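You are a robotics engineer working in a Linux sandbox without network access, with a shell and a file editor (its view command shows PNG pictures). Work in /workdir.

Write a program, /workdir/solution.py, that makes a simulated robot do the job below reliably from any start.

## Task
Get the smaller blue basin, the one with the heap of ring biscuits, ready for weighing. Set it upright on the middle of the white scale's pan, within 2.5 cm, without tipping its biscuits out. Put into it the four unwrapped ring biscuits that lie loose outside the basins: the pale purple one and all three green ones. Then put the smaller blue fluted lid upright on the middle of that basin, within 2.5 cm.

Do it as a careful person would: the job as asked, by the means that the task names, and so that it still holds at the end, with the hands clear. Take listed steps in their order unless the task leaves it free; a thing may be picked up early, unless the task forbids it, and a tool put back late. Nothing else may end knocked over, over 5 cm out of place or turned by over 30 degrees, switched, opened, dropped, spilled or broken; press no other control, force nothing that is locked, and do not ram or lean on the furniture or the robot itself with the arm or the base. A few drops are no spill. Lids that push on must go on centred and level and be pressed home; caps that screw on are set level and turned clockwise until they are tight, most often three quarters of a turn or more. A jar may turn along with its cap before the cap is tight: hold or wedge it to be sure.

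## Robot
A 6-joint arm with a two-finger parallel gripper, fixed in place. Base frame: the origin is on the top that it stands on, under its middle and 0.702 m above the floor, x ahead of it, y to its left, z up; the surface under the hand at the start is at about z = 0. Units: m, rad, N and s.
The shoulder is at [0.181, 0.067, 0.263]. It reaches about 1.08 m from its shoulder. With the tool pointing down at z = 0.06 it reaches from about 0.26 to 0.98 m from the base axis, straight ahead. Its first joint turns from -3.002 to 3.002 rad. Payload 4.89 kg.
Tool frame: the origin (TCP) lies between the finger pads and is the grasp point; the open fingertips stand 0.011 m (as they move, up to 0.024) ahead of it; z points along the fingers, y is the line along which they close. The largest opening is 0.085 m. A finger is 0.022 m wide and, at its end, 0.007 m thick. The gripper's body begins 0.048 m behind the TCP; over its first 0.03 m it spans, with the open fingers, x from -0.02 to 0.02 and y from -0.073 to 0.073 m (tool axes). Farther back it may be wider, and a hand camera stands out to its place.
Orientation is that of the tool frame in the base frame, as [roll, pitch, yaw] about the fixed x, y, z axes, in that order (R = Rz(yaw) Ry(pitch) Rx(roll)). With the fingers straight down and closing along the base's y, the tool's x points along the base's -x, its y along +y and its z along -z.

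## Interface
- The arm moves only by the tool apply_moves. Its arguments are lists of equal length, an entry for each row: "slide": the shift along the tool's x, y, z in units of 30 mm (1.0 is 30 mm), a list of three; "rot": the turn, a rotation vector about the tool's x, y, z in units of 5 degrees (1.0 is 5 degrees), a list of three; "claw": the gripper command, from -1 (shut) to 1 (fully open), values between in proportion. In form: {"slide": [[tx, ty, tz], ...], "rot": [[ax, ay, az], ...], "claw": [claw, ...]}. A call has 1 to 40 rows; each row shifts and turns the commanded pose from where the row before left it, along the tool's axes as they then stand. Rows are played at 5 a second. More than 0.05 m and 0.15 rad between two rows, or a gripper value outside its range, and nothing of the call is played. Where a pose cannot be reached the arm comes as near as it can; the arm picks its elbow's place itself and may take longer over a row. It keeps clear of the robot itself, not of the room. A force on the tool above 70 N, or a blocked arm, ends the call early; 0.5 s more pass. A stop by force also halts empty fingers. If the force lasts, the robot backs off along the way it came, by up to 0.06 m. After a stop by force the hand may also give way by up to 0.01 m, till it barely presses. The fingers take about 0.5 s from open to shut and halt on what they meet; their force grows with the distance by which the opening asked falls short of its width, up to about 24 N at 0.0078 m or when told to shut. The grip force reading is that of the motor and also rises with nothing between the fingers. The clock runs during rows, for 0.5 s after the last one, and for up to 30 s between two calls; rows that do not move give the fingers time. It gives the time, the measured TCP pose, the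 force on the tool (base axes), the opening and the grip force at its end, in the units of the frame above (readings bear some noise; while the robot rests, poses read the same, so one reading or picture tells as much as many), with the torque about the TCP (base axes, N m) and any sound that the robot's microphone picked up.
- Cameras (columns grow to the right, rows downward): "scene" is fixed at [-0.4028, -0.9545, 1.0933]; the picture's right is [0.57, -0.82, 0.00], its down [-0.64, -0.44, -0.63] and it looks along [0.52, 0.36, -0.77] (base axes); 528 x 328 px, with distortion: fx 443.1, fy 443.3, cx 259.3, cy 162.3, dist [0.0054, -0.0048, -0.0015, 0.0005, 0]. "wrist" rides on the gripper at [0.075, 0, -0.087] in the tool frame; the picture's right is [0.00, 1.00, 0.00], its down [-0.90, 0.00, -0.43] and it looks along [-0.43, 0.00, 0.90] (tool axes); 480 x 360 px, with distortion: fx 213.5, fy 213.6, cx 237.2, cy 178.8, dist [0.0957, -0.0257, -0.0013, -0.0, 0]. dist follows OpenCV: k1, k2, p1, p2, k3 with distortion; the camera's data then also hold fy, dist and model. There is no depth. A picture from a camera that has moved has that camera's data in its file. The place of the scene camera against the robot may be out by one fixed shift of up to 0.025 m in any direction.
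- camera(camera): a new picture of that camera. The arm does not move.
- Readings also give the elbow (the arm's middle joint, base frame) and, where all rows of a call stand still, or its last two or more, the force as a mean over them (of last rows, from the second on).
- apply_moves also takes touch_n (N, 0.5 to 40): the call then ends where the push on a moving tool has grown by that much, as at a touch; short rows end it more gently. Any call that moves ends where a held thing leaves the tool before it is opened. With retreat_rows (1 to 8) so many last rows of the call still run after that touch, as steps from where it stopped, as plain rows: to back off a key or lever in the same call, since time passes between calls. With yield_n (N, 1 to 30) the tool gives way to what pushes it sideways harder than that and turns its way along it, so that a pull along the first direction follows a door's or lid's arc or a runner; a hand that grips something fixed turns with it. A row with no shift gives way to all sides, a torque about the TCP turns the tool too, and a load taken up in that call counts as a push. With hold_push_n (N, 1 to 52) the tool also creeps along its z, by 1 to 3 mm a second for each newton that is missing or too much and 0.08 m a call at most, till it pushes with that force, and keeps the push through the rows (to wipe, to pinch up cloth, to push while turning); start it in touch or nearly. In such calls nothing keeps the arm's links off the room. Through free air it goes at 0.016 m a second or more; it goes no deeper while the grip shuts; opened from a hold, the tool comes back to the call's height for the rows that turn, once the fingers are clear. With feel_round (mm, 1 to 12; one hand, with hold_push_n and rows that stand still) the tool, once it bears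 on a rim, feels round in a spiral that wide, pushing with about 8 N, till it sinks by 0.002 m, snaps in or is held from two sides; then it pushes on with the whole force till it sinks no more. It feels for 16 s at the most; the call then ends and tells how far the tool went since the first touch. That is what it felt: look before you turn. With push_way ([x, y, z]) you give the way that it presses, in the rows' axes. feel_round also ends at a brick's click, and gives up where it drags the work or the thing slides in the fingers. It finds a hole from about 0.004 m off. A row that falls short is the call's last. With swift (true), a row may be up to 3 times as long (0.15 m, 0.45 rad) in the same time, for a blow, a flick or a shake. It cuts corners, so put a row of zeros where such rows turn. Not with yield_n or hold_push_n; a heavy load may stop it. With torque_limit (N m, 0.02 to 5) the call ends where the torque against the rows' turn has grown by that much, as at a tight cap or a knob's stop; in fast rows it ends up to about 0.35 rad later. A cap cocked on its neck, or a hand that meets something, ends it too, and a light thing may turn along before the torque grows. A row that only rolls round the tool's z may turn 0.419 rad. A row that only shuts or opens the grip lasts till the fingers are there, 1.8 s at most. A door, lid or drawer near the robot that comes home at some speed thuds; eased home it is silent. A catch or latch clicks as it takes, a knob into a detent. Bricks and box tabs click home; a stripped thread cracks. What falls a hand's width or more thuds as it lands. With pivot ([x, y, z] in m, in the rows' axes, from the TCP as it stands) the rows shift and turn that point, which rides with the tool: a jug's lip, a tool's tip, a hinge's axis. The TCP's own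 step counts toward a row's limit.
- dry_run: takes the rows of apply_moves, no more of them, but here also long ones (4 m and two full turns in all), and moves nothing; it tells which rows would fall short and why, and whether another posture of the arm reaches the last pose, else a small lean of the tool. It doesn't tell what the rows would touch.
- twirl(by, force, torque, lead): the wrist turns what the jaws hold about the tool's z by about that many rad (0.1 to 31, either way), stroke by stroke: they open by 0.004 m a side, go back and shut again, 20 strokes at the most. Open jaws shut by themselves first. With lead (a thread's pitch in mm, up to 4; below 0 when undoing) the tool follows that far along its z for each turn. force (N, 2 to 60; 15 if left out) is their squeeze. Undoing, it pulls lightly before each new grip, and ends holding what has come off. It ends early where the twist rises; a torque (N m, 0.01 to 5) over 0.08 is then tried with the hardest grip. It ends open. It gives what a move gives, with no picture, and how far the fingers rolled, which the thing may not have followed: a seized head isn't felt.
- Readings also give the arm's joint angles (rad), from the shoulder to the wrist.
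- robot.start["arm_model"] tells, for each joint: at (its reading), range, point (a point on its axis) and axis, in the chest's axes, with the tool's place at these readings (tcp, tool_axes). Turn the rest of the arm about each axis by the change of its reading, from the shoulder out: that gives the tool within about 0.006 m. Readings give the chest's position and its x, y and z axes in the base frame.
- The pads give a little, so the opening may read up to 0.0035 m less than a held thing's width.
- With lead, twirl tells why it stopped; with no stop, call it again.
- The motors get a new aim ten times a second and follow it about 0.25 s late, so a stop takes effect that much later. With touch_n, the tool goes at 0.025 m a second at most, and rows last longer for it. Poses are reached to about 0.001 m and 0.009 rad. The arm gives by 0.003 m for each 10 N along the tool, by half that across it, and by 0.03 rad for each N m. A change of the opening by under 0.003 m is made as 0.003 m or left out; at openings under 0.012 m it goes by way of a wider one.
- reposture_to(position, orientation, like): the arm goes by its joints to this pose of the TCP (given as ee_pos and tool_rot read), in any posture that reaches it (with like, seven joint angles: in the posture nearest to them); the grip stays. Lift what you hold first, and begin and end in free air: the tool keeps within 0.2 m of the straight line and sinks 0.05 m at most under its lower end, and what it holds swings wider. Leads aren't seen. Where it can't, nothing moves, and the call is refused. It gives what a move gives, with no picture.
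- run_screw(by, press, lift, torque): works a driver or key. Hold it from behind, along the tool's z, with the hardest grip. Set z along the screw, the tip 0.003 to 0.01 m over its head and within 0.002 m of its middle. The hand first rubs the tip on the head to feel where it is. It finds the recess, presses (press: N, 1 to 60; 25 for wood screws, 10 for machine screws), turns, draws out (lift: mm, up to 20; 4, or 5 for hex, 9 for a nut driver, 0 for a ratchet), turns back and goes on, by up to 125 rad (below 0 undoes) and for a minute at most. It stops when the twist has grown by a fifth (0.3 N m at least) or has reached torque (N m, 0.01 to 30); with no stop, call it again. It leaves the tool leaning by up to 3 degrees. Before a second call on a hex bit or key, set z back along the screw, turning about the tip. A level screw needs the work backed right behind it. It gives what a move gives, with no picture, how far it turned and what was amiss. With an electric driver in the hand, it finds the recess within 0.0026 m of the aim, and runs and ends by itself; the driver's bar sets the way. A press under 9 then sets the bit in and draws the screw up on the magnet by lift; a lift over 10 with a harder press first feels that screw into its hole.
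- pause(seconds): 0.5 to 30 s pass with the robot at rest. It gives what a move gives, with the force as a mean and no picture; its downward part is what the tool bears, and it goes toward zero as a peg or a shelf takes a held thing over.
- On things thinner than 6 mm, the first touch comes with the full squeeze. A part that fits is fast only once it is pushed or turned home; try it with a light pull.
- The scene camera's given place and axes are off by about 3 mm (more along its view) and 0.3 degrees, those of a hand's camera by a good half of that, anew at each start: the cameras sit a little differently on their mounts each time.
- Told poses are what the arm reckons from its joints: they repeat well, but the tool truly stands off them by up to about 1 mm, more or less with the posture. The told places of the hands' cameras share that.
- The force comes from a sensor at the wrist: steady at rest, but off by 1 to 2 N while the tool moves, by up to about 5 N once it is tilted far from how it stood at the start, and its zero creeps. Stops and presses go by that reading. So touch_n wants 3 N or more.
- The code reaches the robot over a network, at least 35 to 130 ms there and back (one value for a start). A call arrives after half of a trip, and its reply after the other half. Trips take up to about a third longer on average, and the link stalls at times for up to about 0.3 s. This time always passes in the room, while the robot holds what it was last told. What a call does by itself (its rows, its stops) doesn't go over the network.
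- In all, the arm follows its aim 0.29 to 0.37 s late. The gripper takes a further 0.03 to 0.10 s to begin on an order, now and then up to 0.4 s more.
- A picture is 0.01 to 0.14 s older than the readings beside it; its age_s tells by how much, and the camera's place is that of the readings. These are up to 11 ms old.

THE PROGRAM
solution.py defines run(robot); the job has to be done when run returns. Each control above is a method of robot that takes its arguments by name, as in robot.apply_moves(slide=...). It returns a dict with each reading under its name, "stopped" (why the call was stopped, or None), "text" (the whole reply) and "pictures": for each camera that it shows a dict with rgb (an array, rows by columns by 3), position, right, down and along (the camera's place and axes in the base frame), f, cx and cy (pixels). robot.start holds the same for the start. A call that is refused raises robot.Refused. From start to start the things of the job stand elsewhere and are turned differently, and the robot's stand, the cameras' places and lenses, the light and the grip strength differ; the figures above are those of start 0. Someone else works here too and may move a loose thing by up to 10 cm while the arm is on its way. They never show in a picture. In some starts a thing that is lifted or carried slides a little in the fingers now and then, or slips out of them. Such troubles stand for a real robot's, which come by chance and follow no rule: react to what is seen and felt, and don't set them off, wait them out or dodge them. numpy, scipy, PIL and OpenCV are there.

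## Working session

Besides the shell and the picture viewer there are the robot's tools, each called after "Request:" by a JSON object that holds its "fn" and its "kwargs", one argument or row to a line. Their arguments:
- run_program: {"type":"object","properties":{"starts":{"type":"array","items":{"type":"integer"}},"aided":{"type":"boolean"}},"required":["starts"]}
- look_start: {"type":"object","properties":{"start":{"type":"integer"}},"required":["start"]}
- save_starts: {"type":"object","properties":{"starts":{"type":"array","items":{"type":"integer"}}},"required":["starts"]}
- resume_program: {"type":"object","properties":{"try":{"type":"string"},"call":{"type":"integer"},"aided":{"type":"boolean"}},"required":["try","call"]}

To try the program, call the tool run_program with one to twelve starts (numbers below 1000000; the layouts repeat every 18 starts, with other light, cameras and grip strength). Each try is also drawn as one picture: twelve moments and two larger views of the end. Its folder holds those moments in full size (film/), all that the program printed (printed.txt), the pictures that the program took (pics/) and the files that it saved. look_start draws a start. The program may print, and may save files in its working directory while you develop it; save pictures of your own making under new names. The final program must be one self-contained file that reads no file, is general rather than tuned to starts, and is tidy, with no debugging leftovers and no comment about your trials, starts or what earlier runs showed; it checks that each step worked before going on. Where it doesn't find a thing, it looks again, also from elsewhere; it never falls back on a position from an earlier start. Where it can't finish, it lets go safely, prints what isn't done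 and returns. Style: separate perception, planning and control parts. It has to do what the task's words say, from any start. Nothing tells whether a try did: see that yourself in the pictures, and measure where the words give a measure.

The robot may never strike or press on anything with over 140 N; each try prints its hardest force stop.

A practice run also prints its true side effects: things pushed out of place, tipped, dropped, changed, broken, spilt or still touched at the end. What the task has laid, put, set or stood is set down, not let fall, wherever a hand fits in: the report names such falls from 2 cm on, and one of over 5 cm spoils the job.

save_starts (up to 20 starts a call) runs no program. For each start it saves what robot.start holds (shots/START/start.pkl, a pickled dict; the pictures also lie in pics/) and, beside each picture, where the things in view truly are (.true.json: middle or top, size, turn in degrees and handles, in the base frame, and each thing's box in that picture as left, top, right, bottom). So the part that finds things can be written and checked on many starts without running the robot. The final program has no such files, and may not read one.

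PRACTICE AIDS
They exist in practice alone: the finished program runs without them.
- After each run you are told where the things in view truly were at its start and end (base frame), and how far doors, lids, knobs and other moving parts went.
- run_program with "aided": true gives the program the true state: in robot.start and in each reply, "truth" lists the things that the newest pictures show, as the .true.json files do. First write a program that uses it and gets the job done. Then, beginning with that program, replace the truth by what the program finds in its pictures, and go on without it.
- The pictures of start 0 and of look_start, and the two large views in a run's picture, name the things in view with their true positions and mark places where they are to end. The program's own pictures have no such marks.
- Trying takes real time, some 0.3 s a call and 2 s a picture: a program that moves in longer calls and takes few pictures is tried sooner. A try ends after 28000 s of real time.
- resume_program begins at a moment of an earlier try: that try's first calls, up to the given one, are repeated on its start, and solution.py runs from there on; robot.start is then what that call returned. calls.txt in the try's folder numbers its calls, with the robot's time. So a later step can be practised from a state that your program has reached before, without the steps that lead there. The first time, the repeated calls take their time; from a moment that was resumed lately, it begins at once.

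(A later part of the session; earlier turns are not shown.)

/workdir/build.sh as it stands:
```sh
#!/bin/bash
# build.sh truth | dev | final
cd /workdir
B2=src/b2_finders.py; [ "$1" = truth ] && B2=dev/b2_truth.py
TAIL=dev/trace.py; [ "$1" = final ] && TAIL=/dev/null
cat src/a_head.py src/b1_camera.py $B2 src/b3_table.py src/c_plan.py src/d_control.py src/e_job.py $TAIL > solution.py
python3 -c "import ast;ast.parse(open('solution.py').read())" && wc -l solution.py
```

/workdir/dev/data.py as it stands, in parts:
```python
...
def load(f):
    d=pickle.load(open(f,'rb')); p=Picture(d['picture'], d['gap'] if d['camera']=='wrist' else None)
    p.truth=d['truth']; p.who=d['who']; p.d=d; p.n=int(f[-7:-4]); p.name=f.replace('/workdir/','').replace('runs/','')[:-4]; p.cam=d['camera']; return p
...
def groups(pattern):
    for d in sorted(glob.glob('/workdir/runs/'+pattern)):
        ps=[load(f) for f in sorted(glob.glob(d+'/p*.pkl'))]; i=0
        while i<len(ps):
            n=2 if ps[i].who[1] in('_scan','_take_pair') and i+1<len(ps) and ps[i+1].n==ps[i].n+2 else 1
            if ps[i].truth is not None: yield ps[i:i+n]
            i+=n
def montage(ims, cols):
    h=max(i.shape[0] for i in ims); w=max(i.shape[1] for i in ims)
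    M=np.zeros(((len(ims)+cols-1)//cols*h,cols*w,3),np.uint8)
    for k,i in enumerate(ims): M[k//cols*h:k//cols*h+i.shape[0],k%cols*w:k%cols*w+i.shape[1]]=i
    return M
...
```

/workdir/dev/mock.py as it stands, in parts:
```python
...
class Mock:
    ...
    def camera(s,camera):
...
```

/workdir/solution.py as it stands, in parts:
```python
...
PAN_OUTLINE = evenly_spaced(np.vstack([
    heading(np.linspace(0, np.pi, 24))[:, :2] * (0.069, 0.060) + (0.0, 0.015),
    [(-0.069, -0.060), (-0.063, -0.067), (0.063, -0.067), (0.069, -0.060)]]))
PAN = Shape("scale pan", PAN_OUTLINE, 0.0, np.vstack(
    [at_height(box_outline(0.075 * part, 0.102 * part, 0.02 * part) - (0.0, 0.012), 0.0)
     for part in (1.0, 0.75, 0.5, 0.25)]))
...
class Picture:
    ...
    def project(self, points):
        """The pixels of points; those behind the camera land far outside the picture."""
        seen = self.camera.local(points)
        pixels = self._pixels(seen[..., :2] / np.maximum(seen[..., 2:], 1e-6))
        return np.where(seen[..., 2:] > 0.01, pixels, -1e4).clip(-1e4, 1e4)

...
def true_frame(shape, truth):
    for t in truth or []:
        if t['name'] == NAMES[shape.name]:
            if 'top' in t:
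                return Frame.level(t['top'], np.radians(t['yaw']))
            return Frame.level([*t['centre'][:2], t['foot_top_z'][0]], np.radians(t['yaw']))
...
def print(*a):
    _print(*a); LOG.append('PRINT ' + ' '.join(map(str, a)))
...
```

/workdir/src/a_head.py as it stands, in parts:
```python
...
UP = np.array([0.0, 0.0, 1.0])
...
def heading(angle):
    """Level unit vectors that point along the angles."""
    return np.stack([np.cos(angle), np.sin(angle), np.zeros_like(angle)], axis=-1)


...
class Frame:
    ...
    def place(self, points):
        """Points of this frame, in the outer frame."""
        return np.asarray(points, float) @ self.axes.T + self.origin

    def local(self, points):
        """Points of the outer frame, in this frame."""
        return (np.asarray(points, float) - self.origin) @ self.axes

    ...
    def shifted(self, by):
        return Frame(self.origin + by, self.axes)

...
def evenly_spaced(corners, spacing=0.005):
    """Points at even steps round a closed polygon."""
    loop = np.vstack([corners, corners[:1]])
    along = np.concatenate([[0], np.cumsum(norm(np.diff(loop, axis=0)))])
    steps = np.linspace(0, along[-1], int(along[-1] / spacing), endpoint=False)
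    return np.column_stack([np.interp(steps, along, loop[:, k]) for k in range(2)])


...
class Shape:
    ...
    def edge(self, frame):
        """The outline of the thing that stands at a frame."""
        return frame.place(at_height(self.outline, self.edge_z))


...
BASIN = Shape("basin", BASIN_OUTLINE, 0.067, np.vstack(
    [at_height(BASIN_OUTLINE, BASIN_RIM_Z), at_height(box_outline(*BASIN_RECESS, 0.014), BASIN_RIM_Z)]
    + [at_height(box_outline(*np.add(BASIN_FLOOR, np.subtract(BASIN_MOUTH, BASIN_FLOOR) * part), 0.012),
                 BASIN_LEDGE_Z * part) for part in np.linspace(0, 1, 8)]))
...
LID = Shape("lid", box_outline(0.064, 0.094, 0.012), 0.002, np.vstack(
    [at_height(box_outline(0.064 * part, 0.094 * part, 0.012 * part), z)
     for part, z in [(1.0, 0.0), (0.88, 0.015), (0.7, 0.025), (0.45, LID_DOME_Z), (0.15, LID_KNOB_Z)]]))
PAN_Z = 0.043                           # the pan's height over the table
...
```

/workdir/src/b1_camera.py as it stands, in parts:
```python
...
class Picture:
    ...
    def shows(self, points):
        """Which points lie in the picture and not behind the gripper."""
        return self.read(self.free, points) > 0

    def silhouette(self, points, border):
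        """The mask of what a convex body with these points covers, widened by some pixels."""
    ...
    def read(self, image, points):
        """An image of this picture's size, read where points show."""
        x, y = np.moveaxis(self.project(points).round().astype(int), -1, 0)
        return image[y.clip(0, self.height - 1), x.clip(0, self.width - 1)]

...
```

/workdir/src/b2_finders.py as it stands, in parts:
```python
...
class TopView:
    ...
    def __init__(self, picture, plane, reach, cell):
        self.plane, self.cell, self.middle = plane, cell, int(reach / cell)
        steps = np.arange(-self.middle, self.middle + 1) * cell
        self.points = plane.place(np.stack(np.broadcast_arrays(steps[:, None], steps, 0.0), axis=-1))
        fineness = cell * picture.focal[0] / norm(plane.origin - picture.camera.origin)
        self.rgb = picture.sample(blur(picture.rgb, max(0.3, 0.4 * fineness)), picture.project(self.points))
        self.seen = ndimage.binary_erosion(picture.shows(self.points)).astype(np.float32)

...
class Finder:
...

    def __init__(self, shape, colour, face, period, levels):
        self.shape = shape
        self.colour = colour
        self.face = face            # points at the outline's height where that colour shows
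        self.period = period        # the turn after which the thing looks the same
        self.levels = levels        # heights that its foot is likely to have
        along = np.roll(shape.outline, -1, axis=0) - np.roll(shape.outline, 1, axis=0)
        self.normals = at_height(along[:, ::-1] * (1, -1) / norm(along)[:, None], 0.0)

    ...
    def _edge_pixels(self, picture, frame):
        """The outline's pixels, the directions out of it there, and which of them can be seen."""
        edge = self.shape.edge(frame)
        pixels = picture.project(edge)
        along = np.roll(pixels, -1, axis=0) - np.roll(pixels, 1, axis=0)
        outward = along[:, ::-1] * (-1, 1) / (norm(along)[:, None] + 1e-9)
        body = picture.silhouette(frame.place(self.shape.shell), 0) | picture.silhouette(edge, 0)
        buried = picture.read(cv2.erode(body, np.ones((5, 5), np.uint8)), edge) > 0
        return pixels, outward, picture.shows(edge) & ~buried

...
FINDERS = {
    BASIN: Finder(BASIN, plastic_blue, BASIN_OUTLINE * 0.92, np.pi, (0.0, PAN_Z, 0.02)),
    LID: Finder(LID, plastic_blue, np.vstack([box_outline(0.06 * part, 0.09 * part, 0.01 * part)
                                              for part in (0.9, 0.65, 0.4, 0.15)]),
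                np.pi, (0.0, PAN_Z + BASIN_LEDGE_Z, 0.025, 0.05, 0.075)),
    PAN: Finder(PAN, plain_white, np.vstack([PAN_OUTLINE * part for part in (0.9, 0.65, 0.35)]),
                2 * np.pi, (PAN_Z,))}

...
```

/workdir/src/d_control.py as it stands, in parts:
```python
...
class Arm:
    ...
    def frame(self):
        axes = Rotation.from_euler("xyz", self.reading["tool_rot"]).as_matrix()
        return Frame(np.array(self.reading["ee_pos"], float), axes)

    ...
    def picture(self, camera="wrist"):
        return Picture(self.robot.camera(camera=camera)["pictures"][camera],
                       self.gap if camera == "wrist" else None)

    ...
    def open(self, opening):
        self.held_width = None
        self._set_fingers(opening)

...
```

View /tmp/m.png

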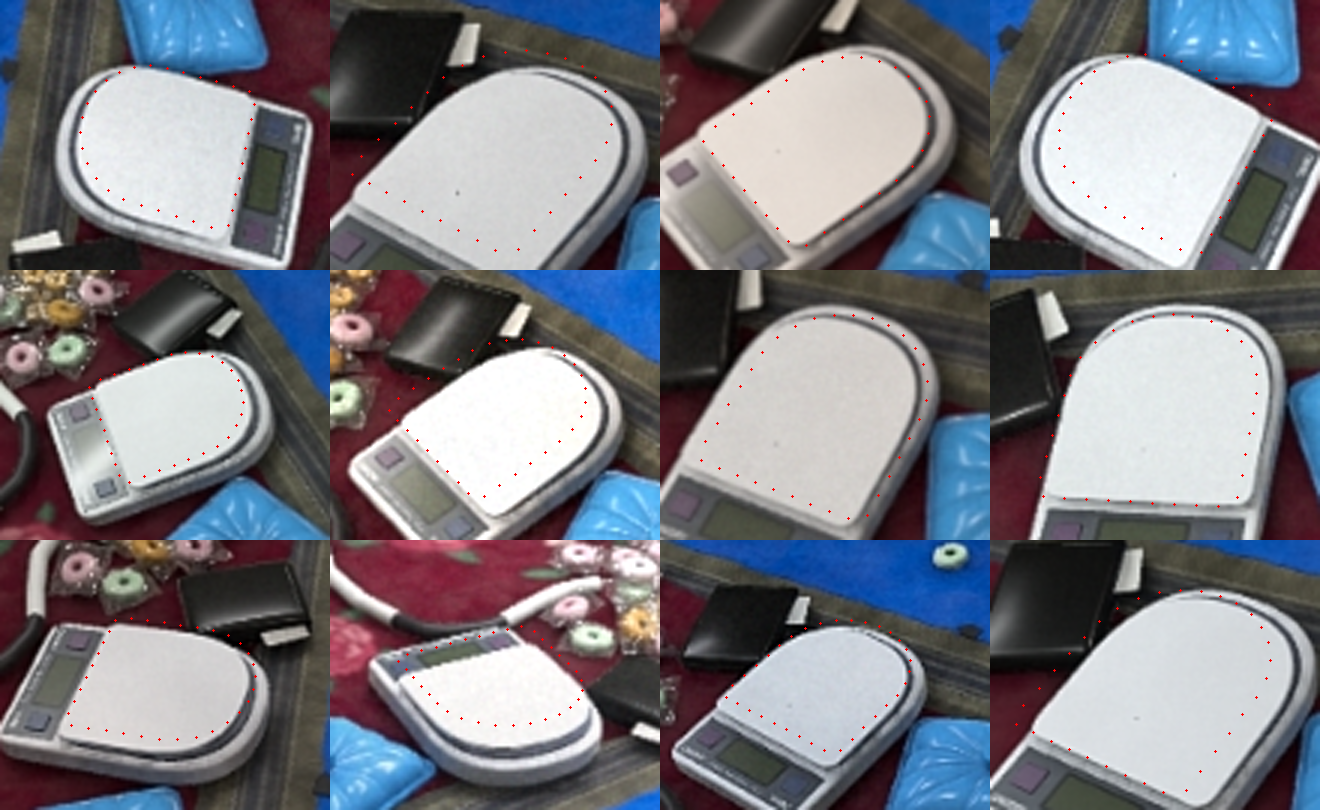

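```bash
cd /workdir && python3 - <<'E'
import re
s=open('src/b2_finders.py').read()
s=s.replace("""    def __init__(self, shape, colour, face, period, levels):
        self.shape = shape
        self.colour = colour
""","""    def __init__(self, shape, colour, face, body, period, levels):
        self.shape = shape
        self.colour = colour
        self.body = body            # points of the same colour, against which the outline does not show
""")
s=s.replace("""picture.silhouette(frame.place(self.shape.shell), 0) | picture.silhouette(edge, 0)""","""picture.silhouette(np.vstack([frame.place(self.body), edge]), 0)""")
s=s.replace("BASIN_OUTLINE * 0.92, np.pi","BASIN_OUTLINE * 0.92, BASIN.shell, np.pi")
s=s.replace("""                np.pi, (0.0, PAN_Z + BASIN""","""                LID.shell, np.pi, (0.0, PAN_Z + BASIN""")
s=s.replace("""                2 * np.pi, (PAN_Z,))}""","""                np.zeros((1, 3)), 2 * np.pi, (PAN_Z,))}""")
open('src/b2_finders.py','w').write(s)
E
./build.sh dev && python3 dev/test_locate.py scene
```

```text
1490 solution.py
shot5s                 shot         scale pan 3.4s match 0.93 (true 0.65 vis 1.00) err [23.8  1.8  3. ] yaw 4.2 tilt 1.3
('scale pan', 'shot') 18 mean [6.1  1.61 3.7  0.44 2.05 0.94 3.41] sd [1.135e+01 1.037e+01 5.280e+00 1.090e+00 7.200e-01 1.000e-02 1.200e-01] min match 0.91
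('basin', 'shot') 18 mean [ 2.06 -5.75 -0.31  0.2   0.57  0.95  2.  ] sd [8.75 9.98 1.49 0.28 0.4  0.01 0.1 ] min match 0.91
('lid', 'shot') 18 mean [-3.15 -3.54 -8.39 -0.43  1.59  0.85  1.72] sd [6.1  8.96 1.74 0.69 1.1  0.03 0.08] min match 0.76
```

```bash
cd /workdir && (python3 dev/test_locate.py high > /tmp/high.txt & python3 dev/test_locate.py glance > /tmp/glance.txt; wait); cat /tmp/high.txt; echo; cat /tmp/glance.txt
```

```text
008_start0/p006        find         scale pan 4.0s match 0.93 (true 0.93 vis 1.00) err [-0.6 -0.1 15.8] yaw -2.4 tilt 0.3
008_start0/p016        _map_around  scale pan 3.8s match 0.94 (true 0.94 vis 1.00) err [ 0.6  8.  12.5] yaw -1.1 tilt 2.2
008_start0/p026        _map_around  lid       1.6s match 0.83 (true 0.52 vis 0.55) err [-12.2 -12.7  -4.6] yaw -1.1 tilt 1.1
008_start0/p031        _map_around  scale pan 3.8s match 0.53 (true 0.00 vis 0.00) err [467.6 513.9  -0.6] yaw -156.5 tilt 0.0
008_start0/p031        _map_around  basin     6.0s match 0.52 (true 0.00 vis 0.00) err [ -52.  -242.3   17. ] yaw -89.7 tilt 1.3
008_start0/p031        _map_around  lid       1.7s match 0.74 (true 0.72 vis 0.65) err [-14.5 -14.2  -2.3] yaw -1.1 tilt 0.8
008_start12/p006       find         scale pan 3.7s match 0.93 (true 0.94 vis 1.00) err [ 2.2 -3.5 17. ] yaw -2.2 tilt 0.3
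008_start12/p011       _map_around  scale pan 4.0s match 0.98 (true 0.97 vis 0.61) err [7.2 0.  6.6] yaw -1.1 tilt 0.3
008_start12/p016       _map_around  scale pan 4.9s match 0.92 (true 0.94 vis 1.00) err [3.7 4.9 9.3] yaw 0.0 tilt 0.4
008_start12/p021       _map_around  scale pan 3.9s match 0.59 (true 0.00 vis 0.20) err [ 31.2 -20.9   0.2] yaw 93.6 tilt 0.2
008_start12/p021       _map_around  lid       1.8s match 0.89 (true 0.83 vis 1.00) err [ -2.5 -11.1  -5. ] yaw 0.4 tilt 2.0
008_start12/p026       _map_around  lid       1.9s match 0.82 (true 0.47 vis 0.52) err [-13.1 -16.9  -4.4] yaw -1.4 tilt 1.2
008_start17/p006       find         scale pan 4.8s match 0.93 (true 0.93 vis 1.00) err [-8.   3.8 16.3] yaw -0.3 tilt 0.6
008_start17/p011       _map_around  scale pan 4.6s match 0.94 (true 0.94 vis 1.00) err [-9.3  5.  11. ] yaw 0.4 tilt 1.3
008_start17/p011       _map_around  basin     2.5s match 0.96 (true 0.96 vis 0.46) err [-8.5 -3.8  0.6] yaw -0.7 tilt 0.1
008_start17/p016       _map_around  scale pan 4.0s match 0.95 (true 0.95 vis 1.00) err [-0.5  6.7 11. ] yaw -0.4 tilt 2.6
008_start17/p021       _map_around  scale pan 4.7s match 0.96 (true 0.97 vis 0.43) err [-2.7  3.6  0.9] yaw -7.9 tilt 2.9
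008_start17/p021       _map_around  lid       2.1s match 0.87 (true 0.81 vis 0.88) err [-9.5 -6.3 -5.1] yaw 0.0 tilt 1.6
008_start17/p026       _map_around  lid       1.9s match 0.84 (true 0.67 vis 1.00) err [-11.7  -9.4  -4.5] yaw -0.1 tilt 2.3
008_start17/p031       _map_around  scale pan 3.8s match 0.86 (true 0.00 vis 0.31) err [ 32.3 -26.9  -0.4] yaw 87.8 tilt 0.2
008_start17/p031       _map_around  basin     6.2s match 0.53 (true 0.00 vis 0.00) err [ -52.8 -238.7   -1.6] yaw 83.5 tilt 0.4
008_start17/p031       _map_around  lid       1.8s match 0.81 (true 0.65 vis 1.00) err [-16.4 -13.   -5.7] yaw -0.3 tilt 2.1
012_start1/p006        find         scale pan 3.9s match 0.93 (true 0.93 vis 1.00) err [-5.4  6.3 15.9] yaw -0.4 tilt 0.6
012_start1/p011        _overview    scale pan 4.2s match 0.94 (true 0.94 vis 1.00) err [3.3 5.3 9. ] yaw -1.1 tilt 3.3
012_start1/p016        _overview    scale pan 4.0s match 0.73 (true 0.95 vis 0.49) err [-2.5 29.4 12.7] yaw -0.4 tilt 0.7
012_start1/p021        _overview    scale pan 4.0s match 0.97 (true 0.97 vis 0.28) err [-4.1 24.1  0.8] yaw -12.4 tilt 1.5
012_start1/p021        _overview    lid       1.8s match 0.87 (true 0.79 vis 0.84) err [-10.1  -9.1  -7.3] yaw 1.5 tilt 4.2
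012_start12/p006       find         scale pan 4.1s match 0.93 (true 0.94 vis 1.00) err [ 2.2 -3.5 17.3] yaw -2.3 tilt 0.3
012_start12/p011       _overview    scale pan 4.2s match 0.98 (true 0.98 vis 0.61) err [ 7.2 -0.5  5.9] yaw -1.3 tilt 0.2
012_start12/p011       _overview    basin     6.8s match 0.71 (true 0.60 vis 0.79) err [  4.5 -16.   10.4] yaw -3.5 tilt 1.4
012_start12/p016       _overview    scale pan 4.1s match 0.94 (true 0.95 vis 1.00) err [ 3.4  6.5 12.4] yaw -0.3 tilt 0.9
012_start12/p021       _overview    lid       1.7s match 0.87 (true 0.84 vis 1.00) err [-2.  -9.6 -3.5] yaw 0.4 tilt 1.9
012_start12/p026       _overview    lid       1.9s match 0.83 (true 0.45 vis 0.53) err [-13.  -16.3  -3.8] yaw -1.4 tilt 1.5
012_start17/p006       find         scale pan 4.1s match 0.93 (true 0.93 vis 1.00) err [-7.8  3.7 15.9] yaw -0.2 tilt 0.6
012_start17/p011       _overview    scale pan 4.0s match 0.94 (true 0.94 vis 1.00) err [-9.5  4.6 10.6] yaw 0.6 tilt 1.4
012_start17/p011       _overview    basin     2.4s match 0.97 (true 0.96 vis 0.45) err [-9.7 -3.2  0.7] yaw 0.1 tilt 0.1
012_start17/p016       _overview    scale pan 4.1s match 0.95 (true 0.95 vis 1.00) err [ 0.1  6.8 11.7] yaw -0.6 tilt 2.4
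012_start17/p021       _overview    scale pan 4.1s match 0.96 (true 0.97 vis 0.43) err [-2.3  3.8  1.1] yaw -7.6 tilt 3.1
012_start17/p021       _overview    lid       1.8s match 0.87 (true 0.81 vis 0.87) err [-9.3 -6.2 -5.3] yaw 0.1 tilt 1.5
012_start17/p026       _overview    lid       1.8s match 0.83 (true 0.68 vis 1.00) err [-11.9  -9.   -3.8] yaw -0.0 tilt 1.9
012_start17/p031       _overview    scale pan 3.8s match 0.57 (true 0.00 vis 0.00) err [317.8 141.3  -1.5] yaw -59.3 tilt 0.5
012_start7/p006        find         scale pan 4.1s match 0.90 (true 0.90 vis 1.00) err [ 0.4 -3.5 19.6] yaw -1.1 tilt 0.3
012_start7/p011        _overview    scale pan 4.1s match 0.94 (true 0.94 vis 1.00) err [ 2.7  2.3 12.5] yaw -0.5 tilt 3.0
012_start7/p016        _overview    lid       1.9s match 0.87 (true 0.82 vis 0.78) err [  1.  -12.3  -7.3] yaw -0.3 tilt 1.5
012_start7/p021        _overview    scale pan 4.0s match 0.52 (true 0.00 vis 0.00) err [-26.8  64.3  -0. ] yaw 58.5 tilt 0.1
012_start7/p026        _overview    scale pan 4.1s match 0.95 (true 0.94 vis 0.88) err [-7.  -5.3  9.5] yaw 0.7 tilt 3.6
('scale pan', 'find') 7 mean [-2.43  0.46 16.81 -1.25  0.43  0.93  4.09] sd [4.18 3.83 1.24 0.93 0.13 0.01 0.3 ] min match 0.9
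('lid', 'find') 7 mean [-0.19 -2.82 -2.53 -0.16  0.47  0.87  1.91] sd [2.82 1.38 1.38 0.11 0.09 0.01 0.16] min match 0.86
('scale pan', '_map_around') 11 mean [48.85 45.33  5.1   1.27  1.    0.87  4.11] sd [133.   148.57   4.98  61.07   1.01   0.15   0.39] min match 0.53
('basin', '_map_around') 14 mean [ -8.88 -36.45   2.91  -0.44   0.62   0.88   2.72] sd [18.02 83.33  4.73 32.74  0.59  0.16  1.4 ] min match 0.52
('lid', '_map_around') 14 mean [-6.23 -7.33 -3.28 -0.4   1.07  0.86  1.85] sd [6.18 5.33 2.03 0.58 0.77 0.04 0.16] min match 0.74
('basin', 'find') 4 mean [-4.53 -4.47 -0.5  -0.02  0.25  0.95  2.34] sd [2.9  1.13 0.13 0.23 0.09 0.04 0.21] min match 0.89
('scale pan', '_overview') 14 mean [20.23 20.65  6.56 -1.73  1.73  0.88  4.05] sd [82.9  37.59  5.14 22.54  1.21  0.15  0.11] min match 0.52
('lid', '_overview') 14 mean [-3.76 -5.65 -3.37 -0.19  1.06  0.87  1.89] sd [5.04 4.85 2.17 0.7  1.09 0.02 0.13] min match 0.83
('basin', '_overview') 12 mean [-0.88 -3.27  3.74 -0.22  0.73  0.95  2.55] sd [3.87 4.08 2.74 1.03 0.5  0.07 1.29] min match 0.71

008_start12/p106       _lay_ring_in basin     0.4s match 0.83 (true 0.86 vis 0.41) err [ 4.3 -2.7  2.2] yaw -1.8 tilt 1.2
008_start12/p158       _lay_ring_in basin     0.3s match 0.77 (true 0.82 vis 0.40) err [-143.1  -23.     2.2] yaw -0.1 tilt 0.1
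008_start17/p223       _take        lid       0.2s match 0.77 (true 0.83 vis 0.85) err [ 8.  -4.6  6.1] yaw -2.2 tilt 1.5
008_start17/p236       _take        lid       0.2s match 0.79 (true 0.79 vis 0.86) err [12.  -6.5  7.7] yaw -0.2 tilt 0.1
008_start17/p249       _take        lid       0.2s match 0.77 (true 0.75 vis 0.86) err [10.8 -6.1  7.4] yaw 0.1 tilt 0.6
008_start17/p262       _take        lid       0.2s match 0.76 (true 0.87 vis 0.85) err [10.3 -8.2  8.8] yaw -0.0 tilt 0.6
008_start17/p275       _take        lid       0.2s match 0.77 (true 0.88 vis 0.87) err [10.2 -5.9  6.9] yaw -0.4 tilt 0.2
012_start1/p037        set_basin_on basin     1.9s match 0.68 (true 0.00 vis 0.33) err [  1.6 -31.3 -24.5] yaw 0.5 tilt 0.9
012_start1/p059        set_basin_on basin     1.9s match 0.63 (true 0.00 vis 0.33) err [  5.8 -35.5 -25.2] yaw 1.8 tilt 1.0
012_start1/p081        set_basin_on basin     1.9s match 0.65 (true 0.00 vis 0.32) err [ -0.7 -30.8 -23.9] yaw 0.3 tilt 0.7
012_start1/p103        set_basin_on basin     1.9s match 0.66 (true 0.00 vis 0.33) err [  4.2 -33.9 -25. ] yaw -0.7 tilt 0.8
012_start1/p125        set_basin_on basin     1.9s match 0.62 (true 0.00 vis 0.33) err [  6.9 -37.7 -25.9] yaw -1.3 tilt 0.6
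012_start1/p147        set_basin_on basin     1.9s match 0.62 (true 0.00 vis 0.33) err [ 48.5 -18.5 -27.8] yaw -87.2 tilt 1.9
012_start1/p169        set_basin_on basin     1.9s match 0.64 (true 0.00 vis 0.33) err [  2.6 -33.1 -24.8] yaw -0.0 tilt 0.6
012_start1/p189        set_basin_on basin     2.0s match 0.62 (true 0.00 vis 0.33) err [ 51.1 -20.4 -25.8] yaw -87.4 tilt 0.8
012_start1/p211        set_basin_on basin     2.1s match 0.68 (true 0.00 vis 0.32) err [  7.3 -37.2 -26.4] yaw -3.9 tilt 1.2
012_start1/p233        set_basin_on basin     0.9s match 0.76 (true 0.00 vis 0.32) err [-76.4  56.7 -26.2] yaw -1.0 tilt 0.2
012_start1/p239        set_basin_on scale pan 0.3s match 0.89 (true 0.91 vis 0.24) err [10.5 22.7 -1.9] yaw -1.1 tilt 0.2
012_start1/p239        set_basin_on basin     0.9s match 0.78 (true 0.00 vis 0.33) err [-150.3  -82.1  -68.7] yaw 2.0 tilt 1.1
012_start1/p351        lay_ring_in_ basin     0.3s match 0.80 (true 0.95 vis 0.47) err [-1.   1.5 -0.6] yaw 2.7 tilt 0.4
012_start12/p052       set_basin_on basin     0.9s match 0.70 (true 0.00 vis 0.33) err [-23.5  47.  -27. ] yaw 89.6 tilt 1.6
012_start12/p058       set_basin_on basin     1.9s match 0.57 (true 0.00 vis 0.33) err [-37.5 -45.  -24. ] yaw -0.4 tilt 1.2
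012_start12/p113       lay_ring_in_ basin     0.3s match 0.83 (true 0.92 vis 0.45) err [ 2.2  2.4 -4.1] yaw -0.2 tilt 0.7
012_start12/p168       lay_ring_in_ basin     0.8s match 0.82 (true 0.87 vis 0.47) err [-143.4  -41.9  -45.2] yaw -0.2 tilt 0.2
012_start12/p195       put_lid_on_b lid       0.3s match 0.74 (true 0.72 vis 0.66) err [12.1  4.2 -1.9] yaw -0.1 tilt 0.1
012_start17/p042       _take        basin     0.3s match 0.94 (true 0.00 vis 0.62) err [-1.9  7.5 -0.4] yaw 0.3 tilt 1.3
012_start17/p047       set_basin_on basin     1.9s match 0.65 (true 0.00 vis 0.33) err [-21.3  -6.8  -7.4] yaw -4.5 tilt 1.3
012_start17/p054       set_basin_on scale pan 0.3s match 0.93 (true 0.97 vis 0.24) err [ 9.6 21.1 -1.8] yaw -1.1 tilt 0.3
012_start17/p054       set_basin_on basin     1.8s match 0.53 (true 0.00 vis 0.33) err [-222.3  142.8  -70.2] yaw 83.8 tilt 0.4
012_start17/p194       put_lid_on_b lid       0.3s match 0.71 (true 0.68 vis 0.67) err [ 9.5  1.8 -2. ] yaw 0.1 tilt 0.3
012_start7/p042        set_basin_on basin     1.9s match 0.59 (true 0.00 vis 0.32) err [-61.8 180.2 -25.3] yaw 85.3 tilt 0.6
012_start7/p048        set_basin_on scale pan 0.3s match 0.89 (true 0.98 vis 0.24) err [-8.1 20.3 -4. ] yaw -0.9 tilt 0.1
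012_start7/p048        set_basin_on basin     0.8s match 0.75 (true 0.00 vis 0.33) err [-228.9   -4.6  -70.5] yaw 86.7 tilt 0.2
('basin', '_take') 18 mean [-0.12  2.48  0.45  0.53  0.43  0.95  0.35] sd [0.91 1.75 0.9  0.83 0.27 0.02 0.05] min match 0.92
('basin', '_lay_ring_in_basin') 12 mean [-11.16  -1.33   0.97  -0.29   0.37   0.91   0.34] sd [39.81  6.84  1.09  0.5   0.3   0.06  0.05] min match 0.77
('lid', '_take') 12 mean [ 3.51 -3.3   2.93 -0.31  0.46  0.85  0.24] sd [5.94 2.91 3.86 0.62 0.39 0.07 0.01] min match 0.76
('basin', 'set_basin_on_pan') 17 mean [-40.87   0.57 -32.28   9.63   0.89   0.65   1.67] sd [8.161e+01 6.692e+01 1.791e+01 5.062e+01 4.500e-01 6.000e-02 4.400e-01] min match 0.53
('scale pan', 'set_basin_on_pan') 3 mean [ 4.04 21.36 -2.58 -1.03  0.18  0.9   0.31] sd [8.56 0.98 1.03 0.09 0.09 0.02 0.02] min match 0.89
('basin', 'lay_ring_in_basin') 13 mean [-10.58  -1.53  -3.21  -0.2    0.55   0.88   0.36] sd [38.37 11.76 12.21  1.04  0.35  0.07  0.13] min match 0.77
('lid', 'put_lid_on_basin') 6 mean [ 3.7   0.61 -0.48 -0.28  0.36  0.81  0.29] sd [5.21 2.4  1.14 0.5  0.35 0.07 0.03] min match 0.71
('basin', 'put_lid_on_basin') 3 mean [ 1.   -0.88  1.11 -0.23  0.44  0.93  0.27] sd [0.68 2.1  0.79 0.17 0.2  0.04 0.01] min match 0.87
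```

```bash
cd /workdir && cat > /tmp/a.py <<'E'
import sys; sys.path.insert(0,'/workdir/dev')
from data import *
import solution as S
ims=[]
def rect(p,f,hx,hy,s=0.0005):
    u=np.arange(-hx,hx,s); v=np.arange(-hy,hy,s)
    P=f.place(np.stack(np.broadcast_arrays(u[None],v[:,None],0.0),-1))
    return cv2.remap(p.rgb,p.project(P).astype(np.float32),None,cv2.INTER_CUBIC)[:,:,::-1].copy(), (lambda q:(int((q[0]+hx)/s),int((q[1]+hy)/s)))
for g in groups('0[01][28]_*'):
    if g[0].n==6:
        p=g[0]; t=true_frame(PAN,p.truth)
        im,px=rect(p,t,0.09,0.11)
        for q in PAN_OUTLINE[::2]: cv2.circle(im,px(q),1,(0,0,255),-1)
        ims.append(im)
print([t for t in p.truth if 'scale' in t['name']])
cv2.imwrite('/tmp/m.png',montage(ims[:8],4))
E
python3 /tmp/a.py
```

```text
[{'name': 'scale pan', 'top': [0.479, -0.453, 0.043], 'size': [0.128, 0.128], 'yaw': 61.0}, {'name': 'scale tare key', 'centre': [0.584, -0.452, 0.033], 'handles': [[0.584, -0.452, 0.035]], 'moves': 'slides', 'axis': [0.0, 0.0, -1.0], 'now': -0.0, 'shut_open': [0.0, 0.002]}, {'name': 'digital scale', 'centre': [0.493, -0.461, 0.024], 'size': [0.162, 0.217, 0.036], 'yaw': 61.0, 'tilt': 0, 'foot_top_z': [0.006, 0.043]}, {'name': 'scale power key', 'centre': [0.533, -0.543, 0.033], 'handles': [[0.533, -0.543, 0.035]], 'moves': 'slides', 'axis': [0.0, 0.0, -1.0], 'now': -0.0, 'shut_open': [0.0, 0.002]}]
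```

View /tmp/m.png

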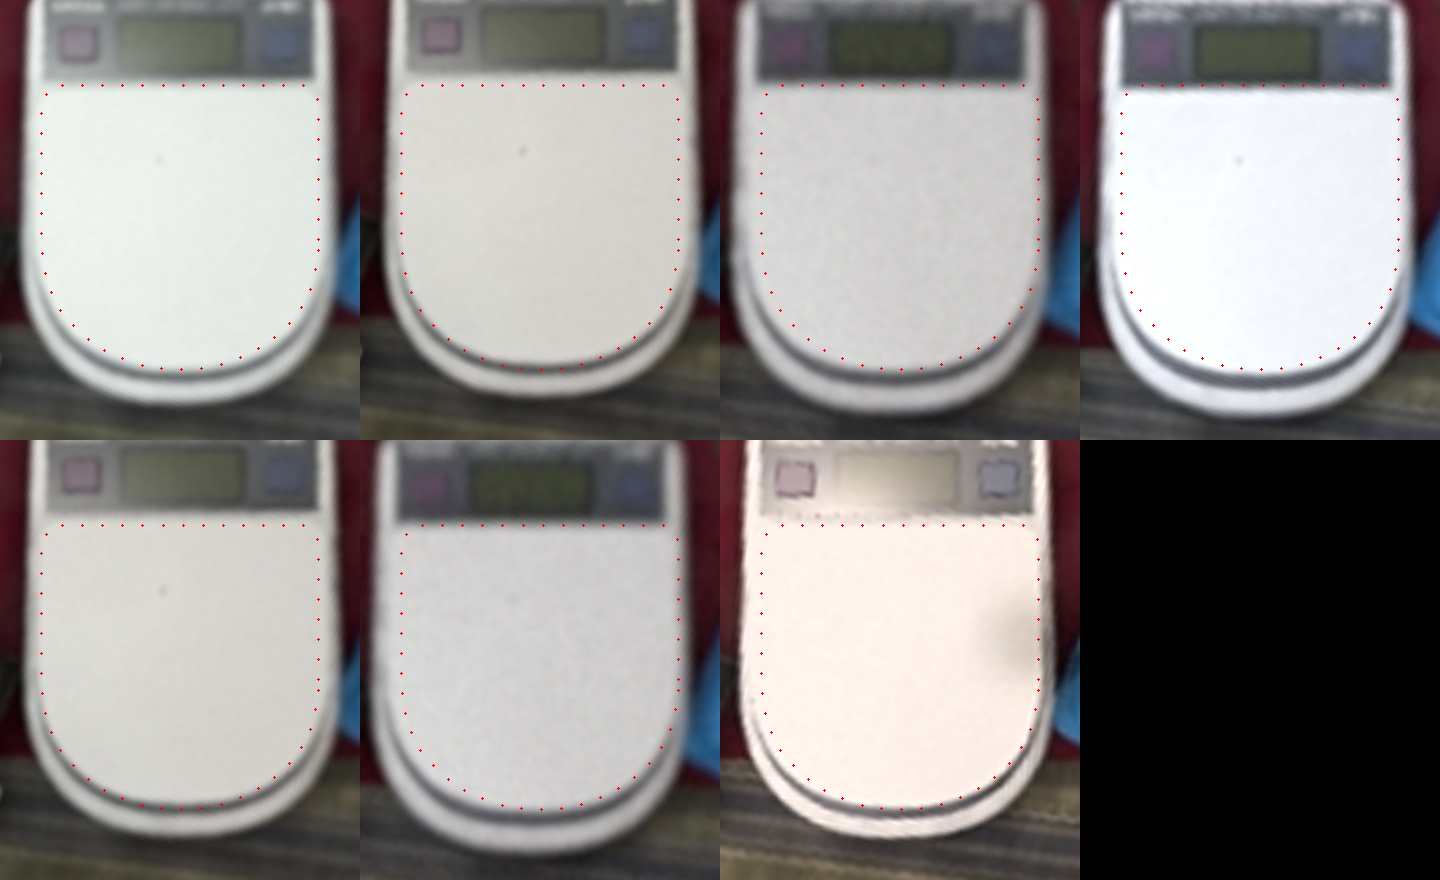

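```bash
cd /workdir && cat > /tmp/a.py <<'E'
import sys; sys.path.insert(0,'/workdir/dev')
from data import *
ims=[]
for n in ['012_start1/p237','012_start1/p239','012_start12/p058','012_start17/p047','012_start17/p054','012_start7/p048','012_start12/p168','012_start12/p195','012_start17/p194']:
    try: p=load(f'/workdir/runs/{n}.pkl')
    except Exception as e: print(n,'missing'); continue
    im=p.rgb[:,:,::-1].copy()
    for sh,col in((PAN,(0,0,255)),(BASIN,(0,255,0)),(LID,(255,0,255))):
        t=true_frame(sh,p.truth)
        if t:
            for q in p.project(sh.edge(t)): cv2.circle(im,tuple(int(v*16) for v in q),14,col,-1,cv2.LINE_AA,4)
    cv2.putText(im,n,(5,15),0,.5,(0,255,255),1); ims.append(im)
cv2.imwrite('/tmp/m.png',montage(ims,3))
E
python3 /tmp/a.py
```

```text
012_start1/p237 missing
```

View /tmp/m.png

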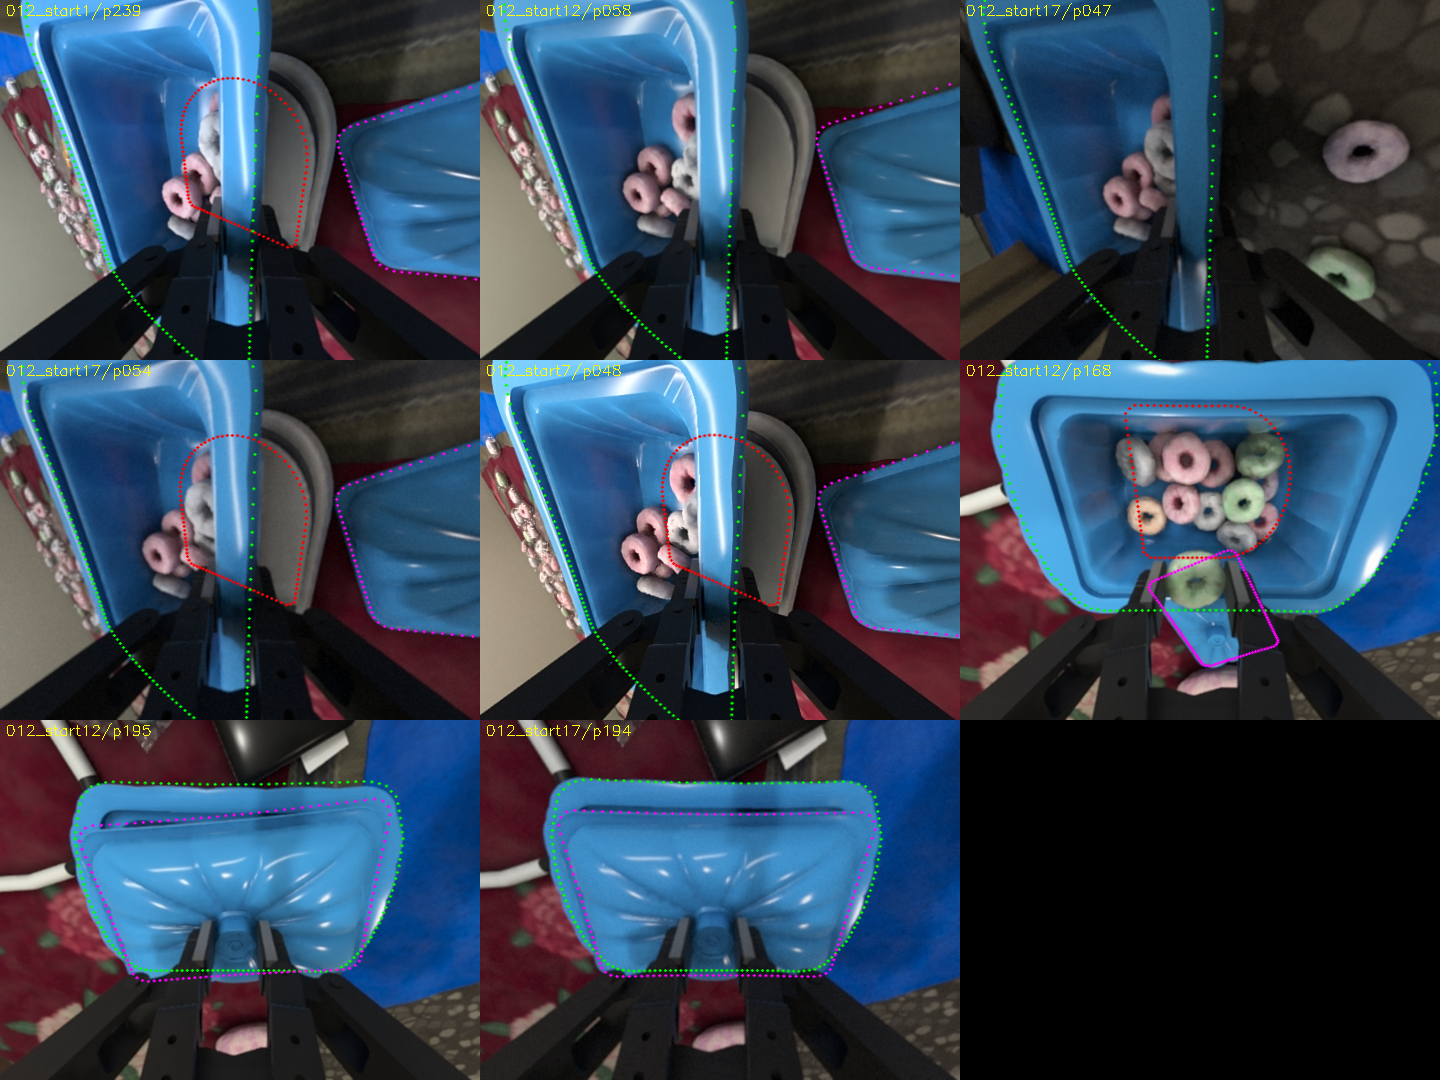

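```bash
cd /workdir && cat > /tmp/a.py <<'E'
import sys; sys.path.insert(0,'/workdir/dev')
from data import *
ims=[]
def rect(p,f,hx,hy,s=0.0006):
    u=np.arange(-hx,hx,s); v=np.arange(-hy,hy,s)
    P=f.place(np.stack(np.broadcast_arrays(u[None],v[:,None],0.0),-1))
    return cv2.remap(p.rgb,p.project(P).astype(np.float32),None,cv2.INTER_CUBIC)[:,:,::-1].copy(), (lambda q:(int((q[0]+hx)/s),int((q[1]+hy)/s)))
O=evenly_spaced(np.vstack([heading(np.linspace(0,np.pi,24))[:,:2]*(0.081,0.078)+(0,0.0145),[(-0.078,-0.114),(-0.075,-0.121),(-0.068,-0.1245),(0.068,-0.1245),(0.075,-0.121),(0.078,-0.114)]]))
for g in groups('012_*'):
    if g[0].n in(6,11,16):
        p=g[0]; t=true_frame(PAN,p.truth)
        if not t or p.shows(PAN.edge(t)).mean()<0.9: continue
        im,px=rect(p,t.shifted(-0.018*UP),0.105,0.145)
        for q in O[::2]: cv2.circle(im,px(q),1,(0,0,255),-1)
        cv2.putText(im,str(np.round(t.local(p.camera.origin),2)),(5,15),0,.5,(0,255,255),1)
        ims.append(im)
cv2.imwrite('/tmp/m.png',montage(ims[:8],4))
E
python3 /tmp/a.py
```

```text
(no output)
```

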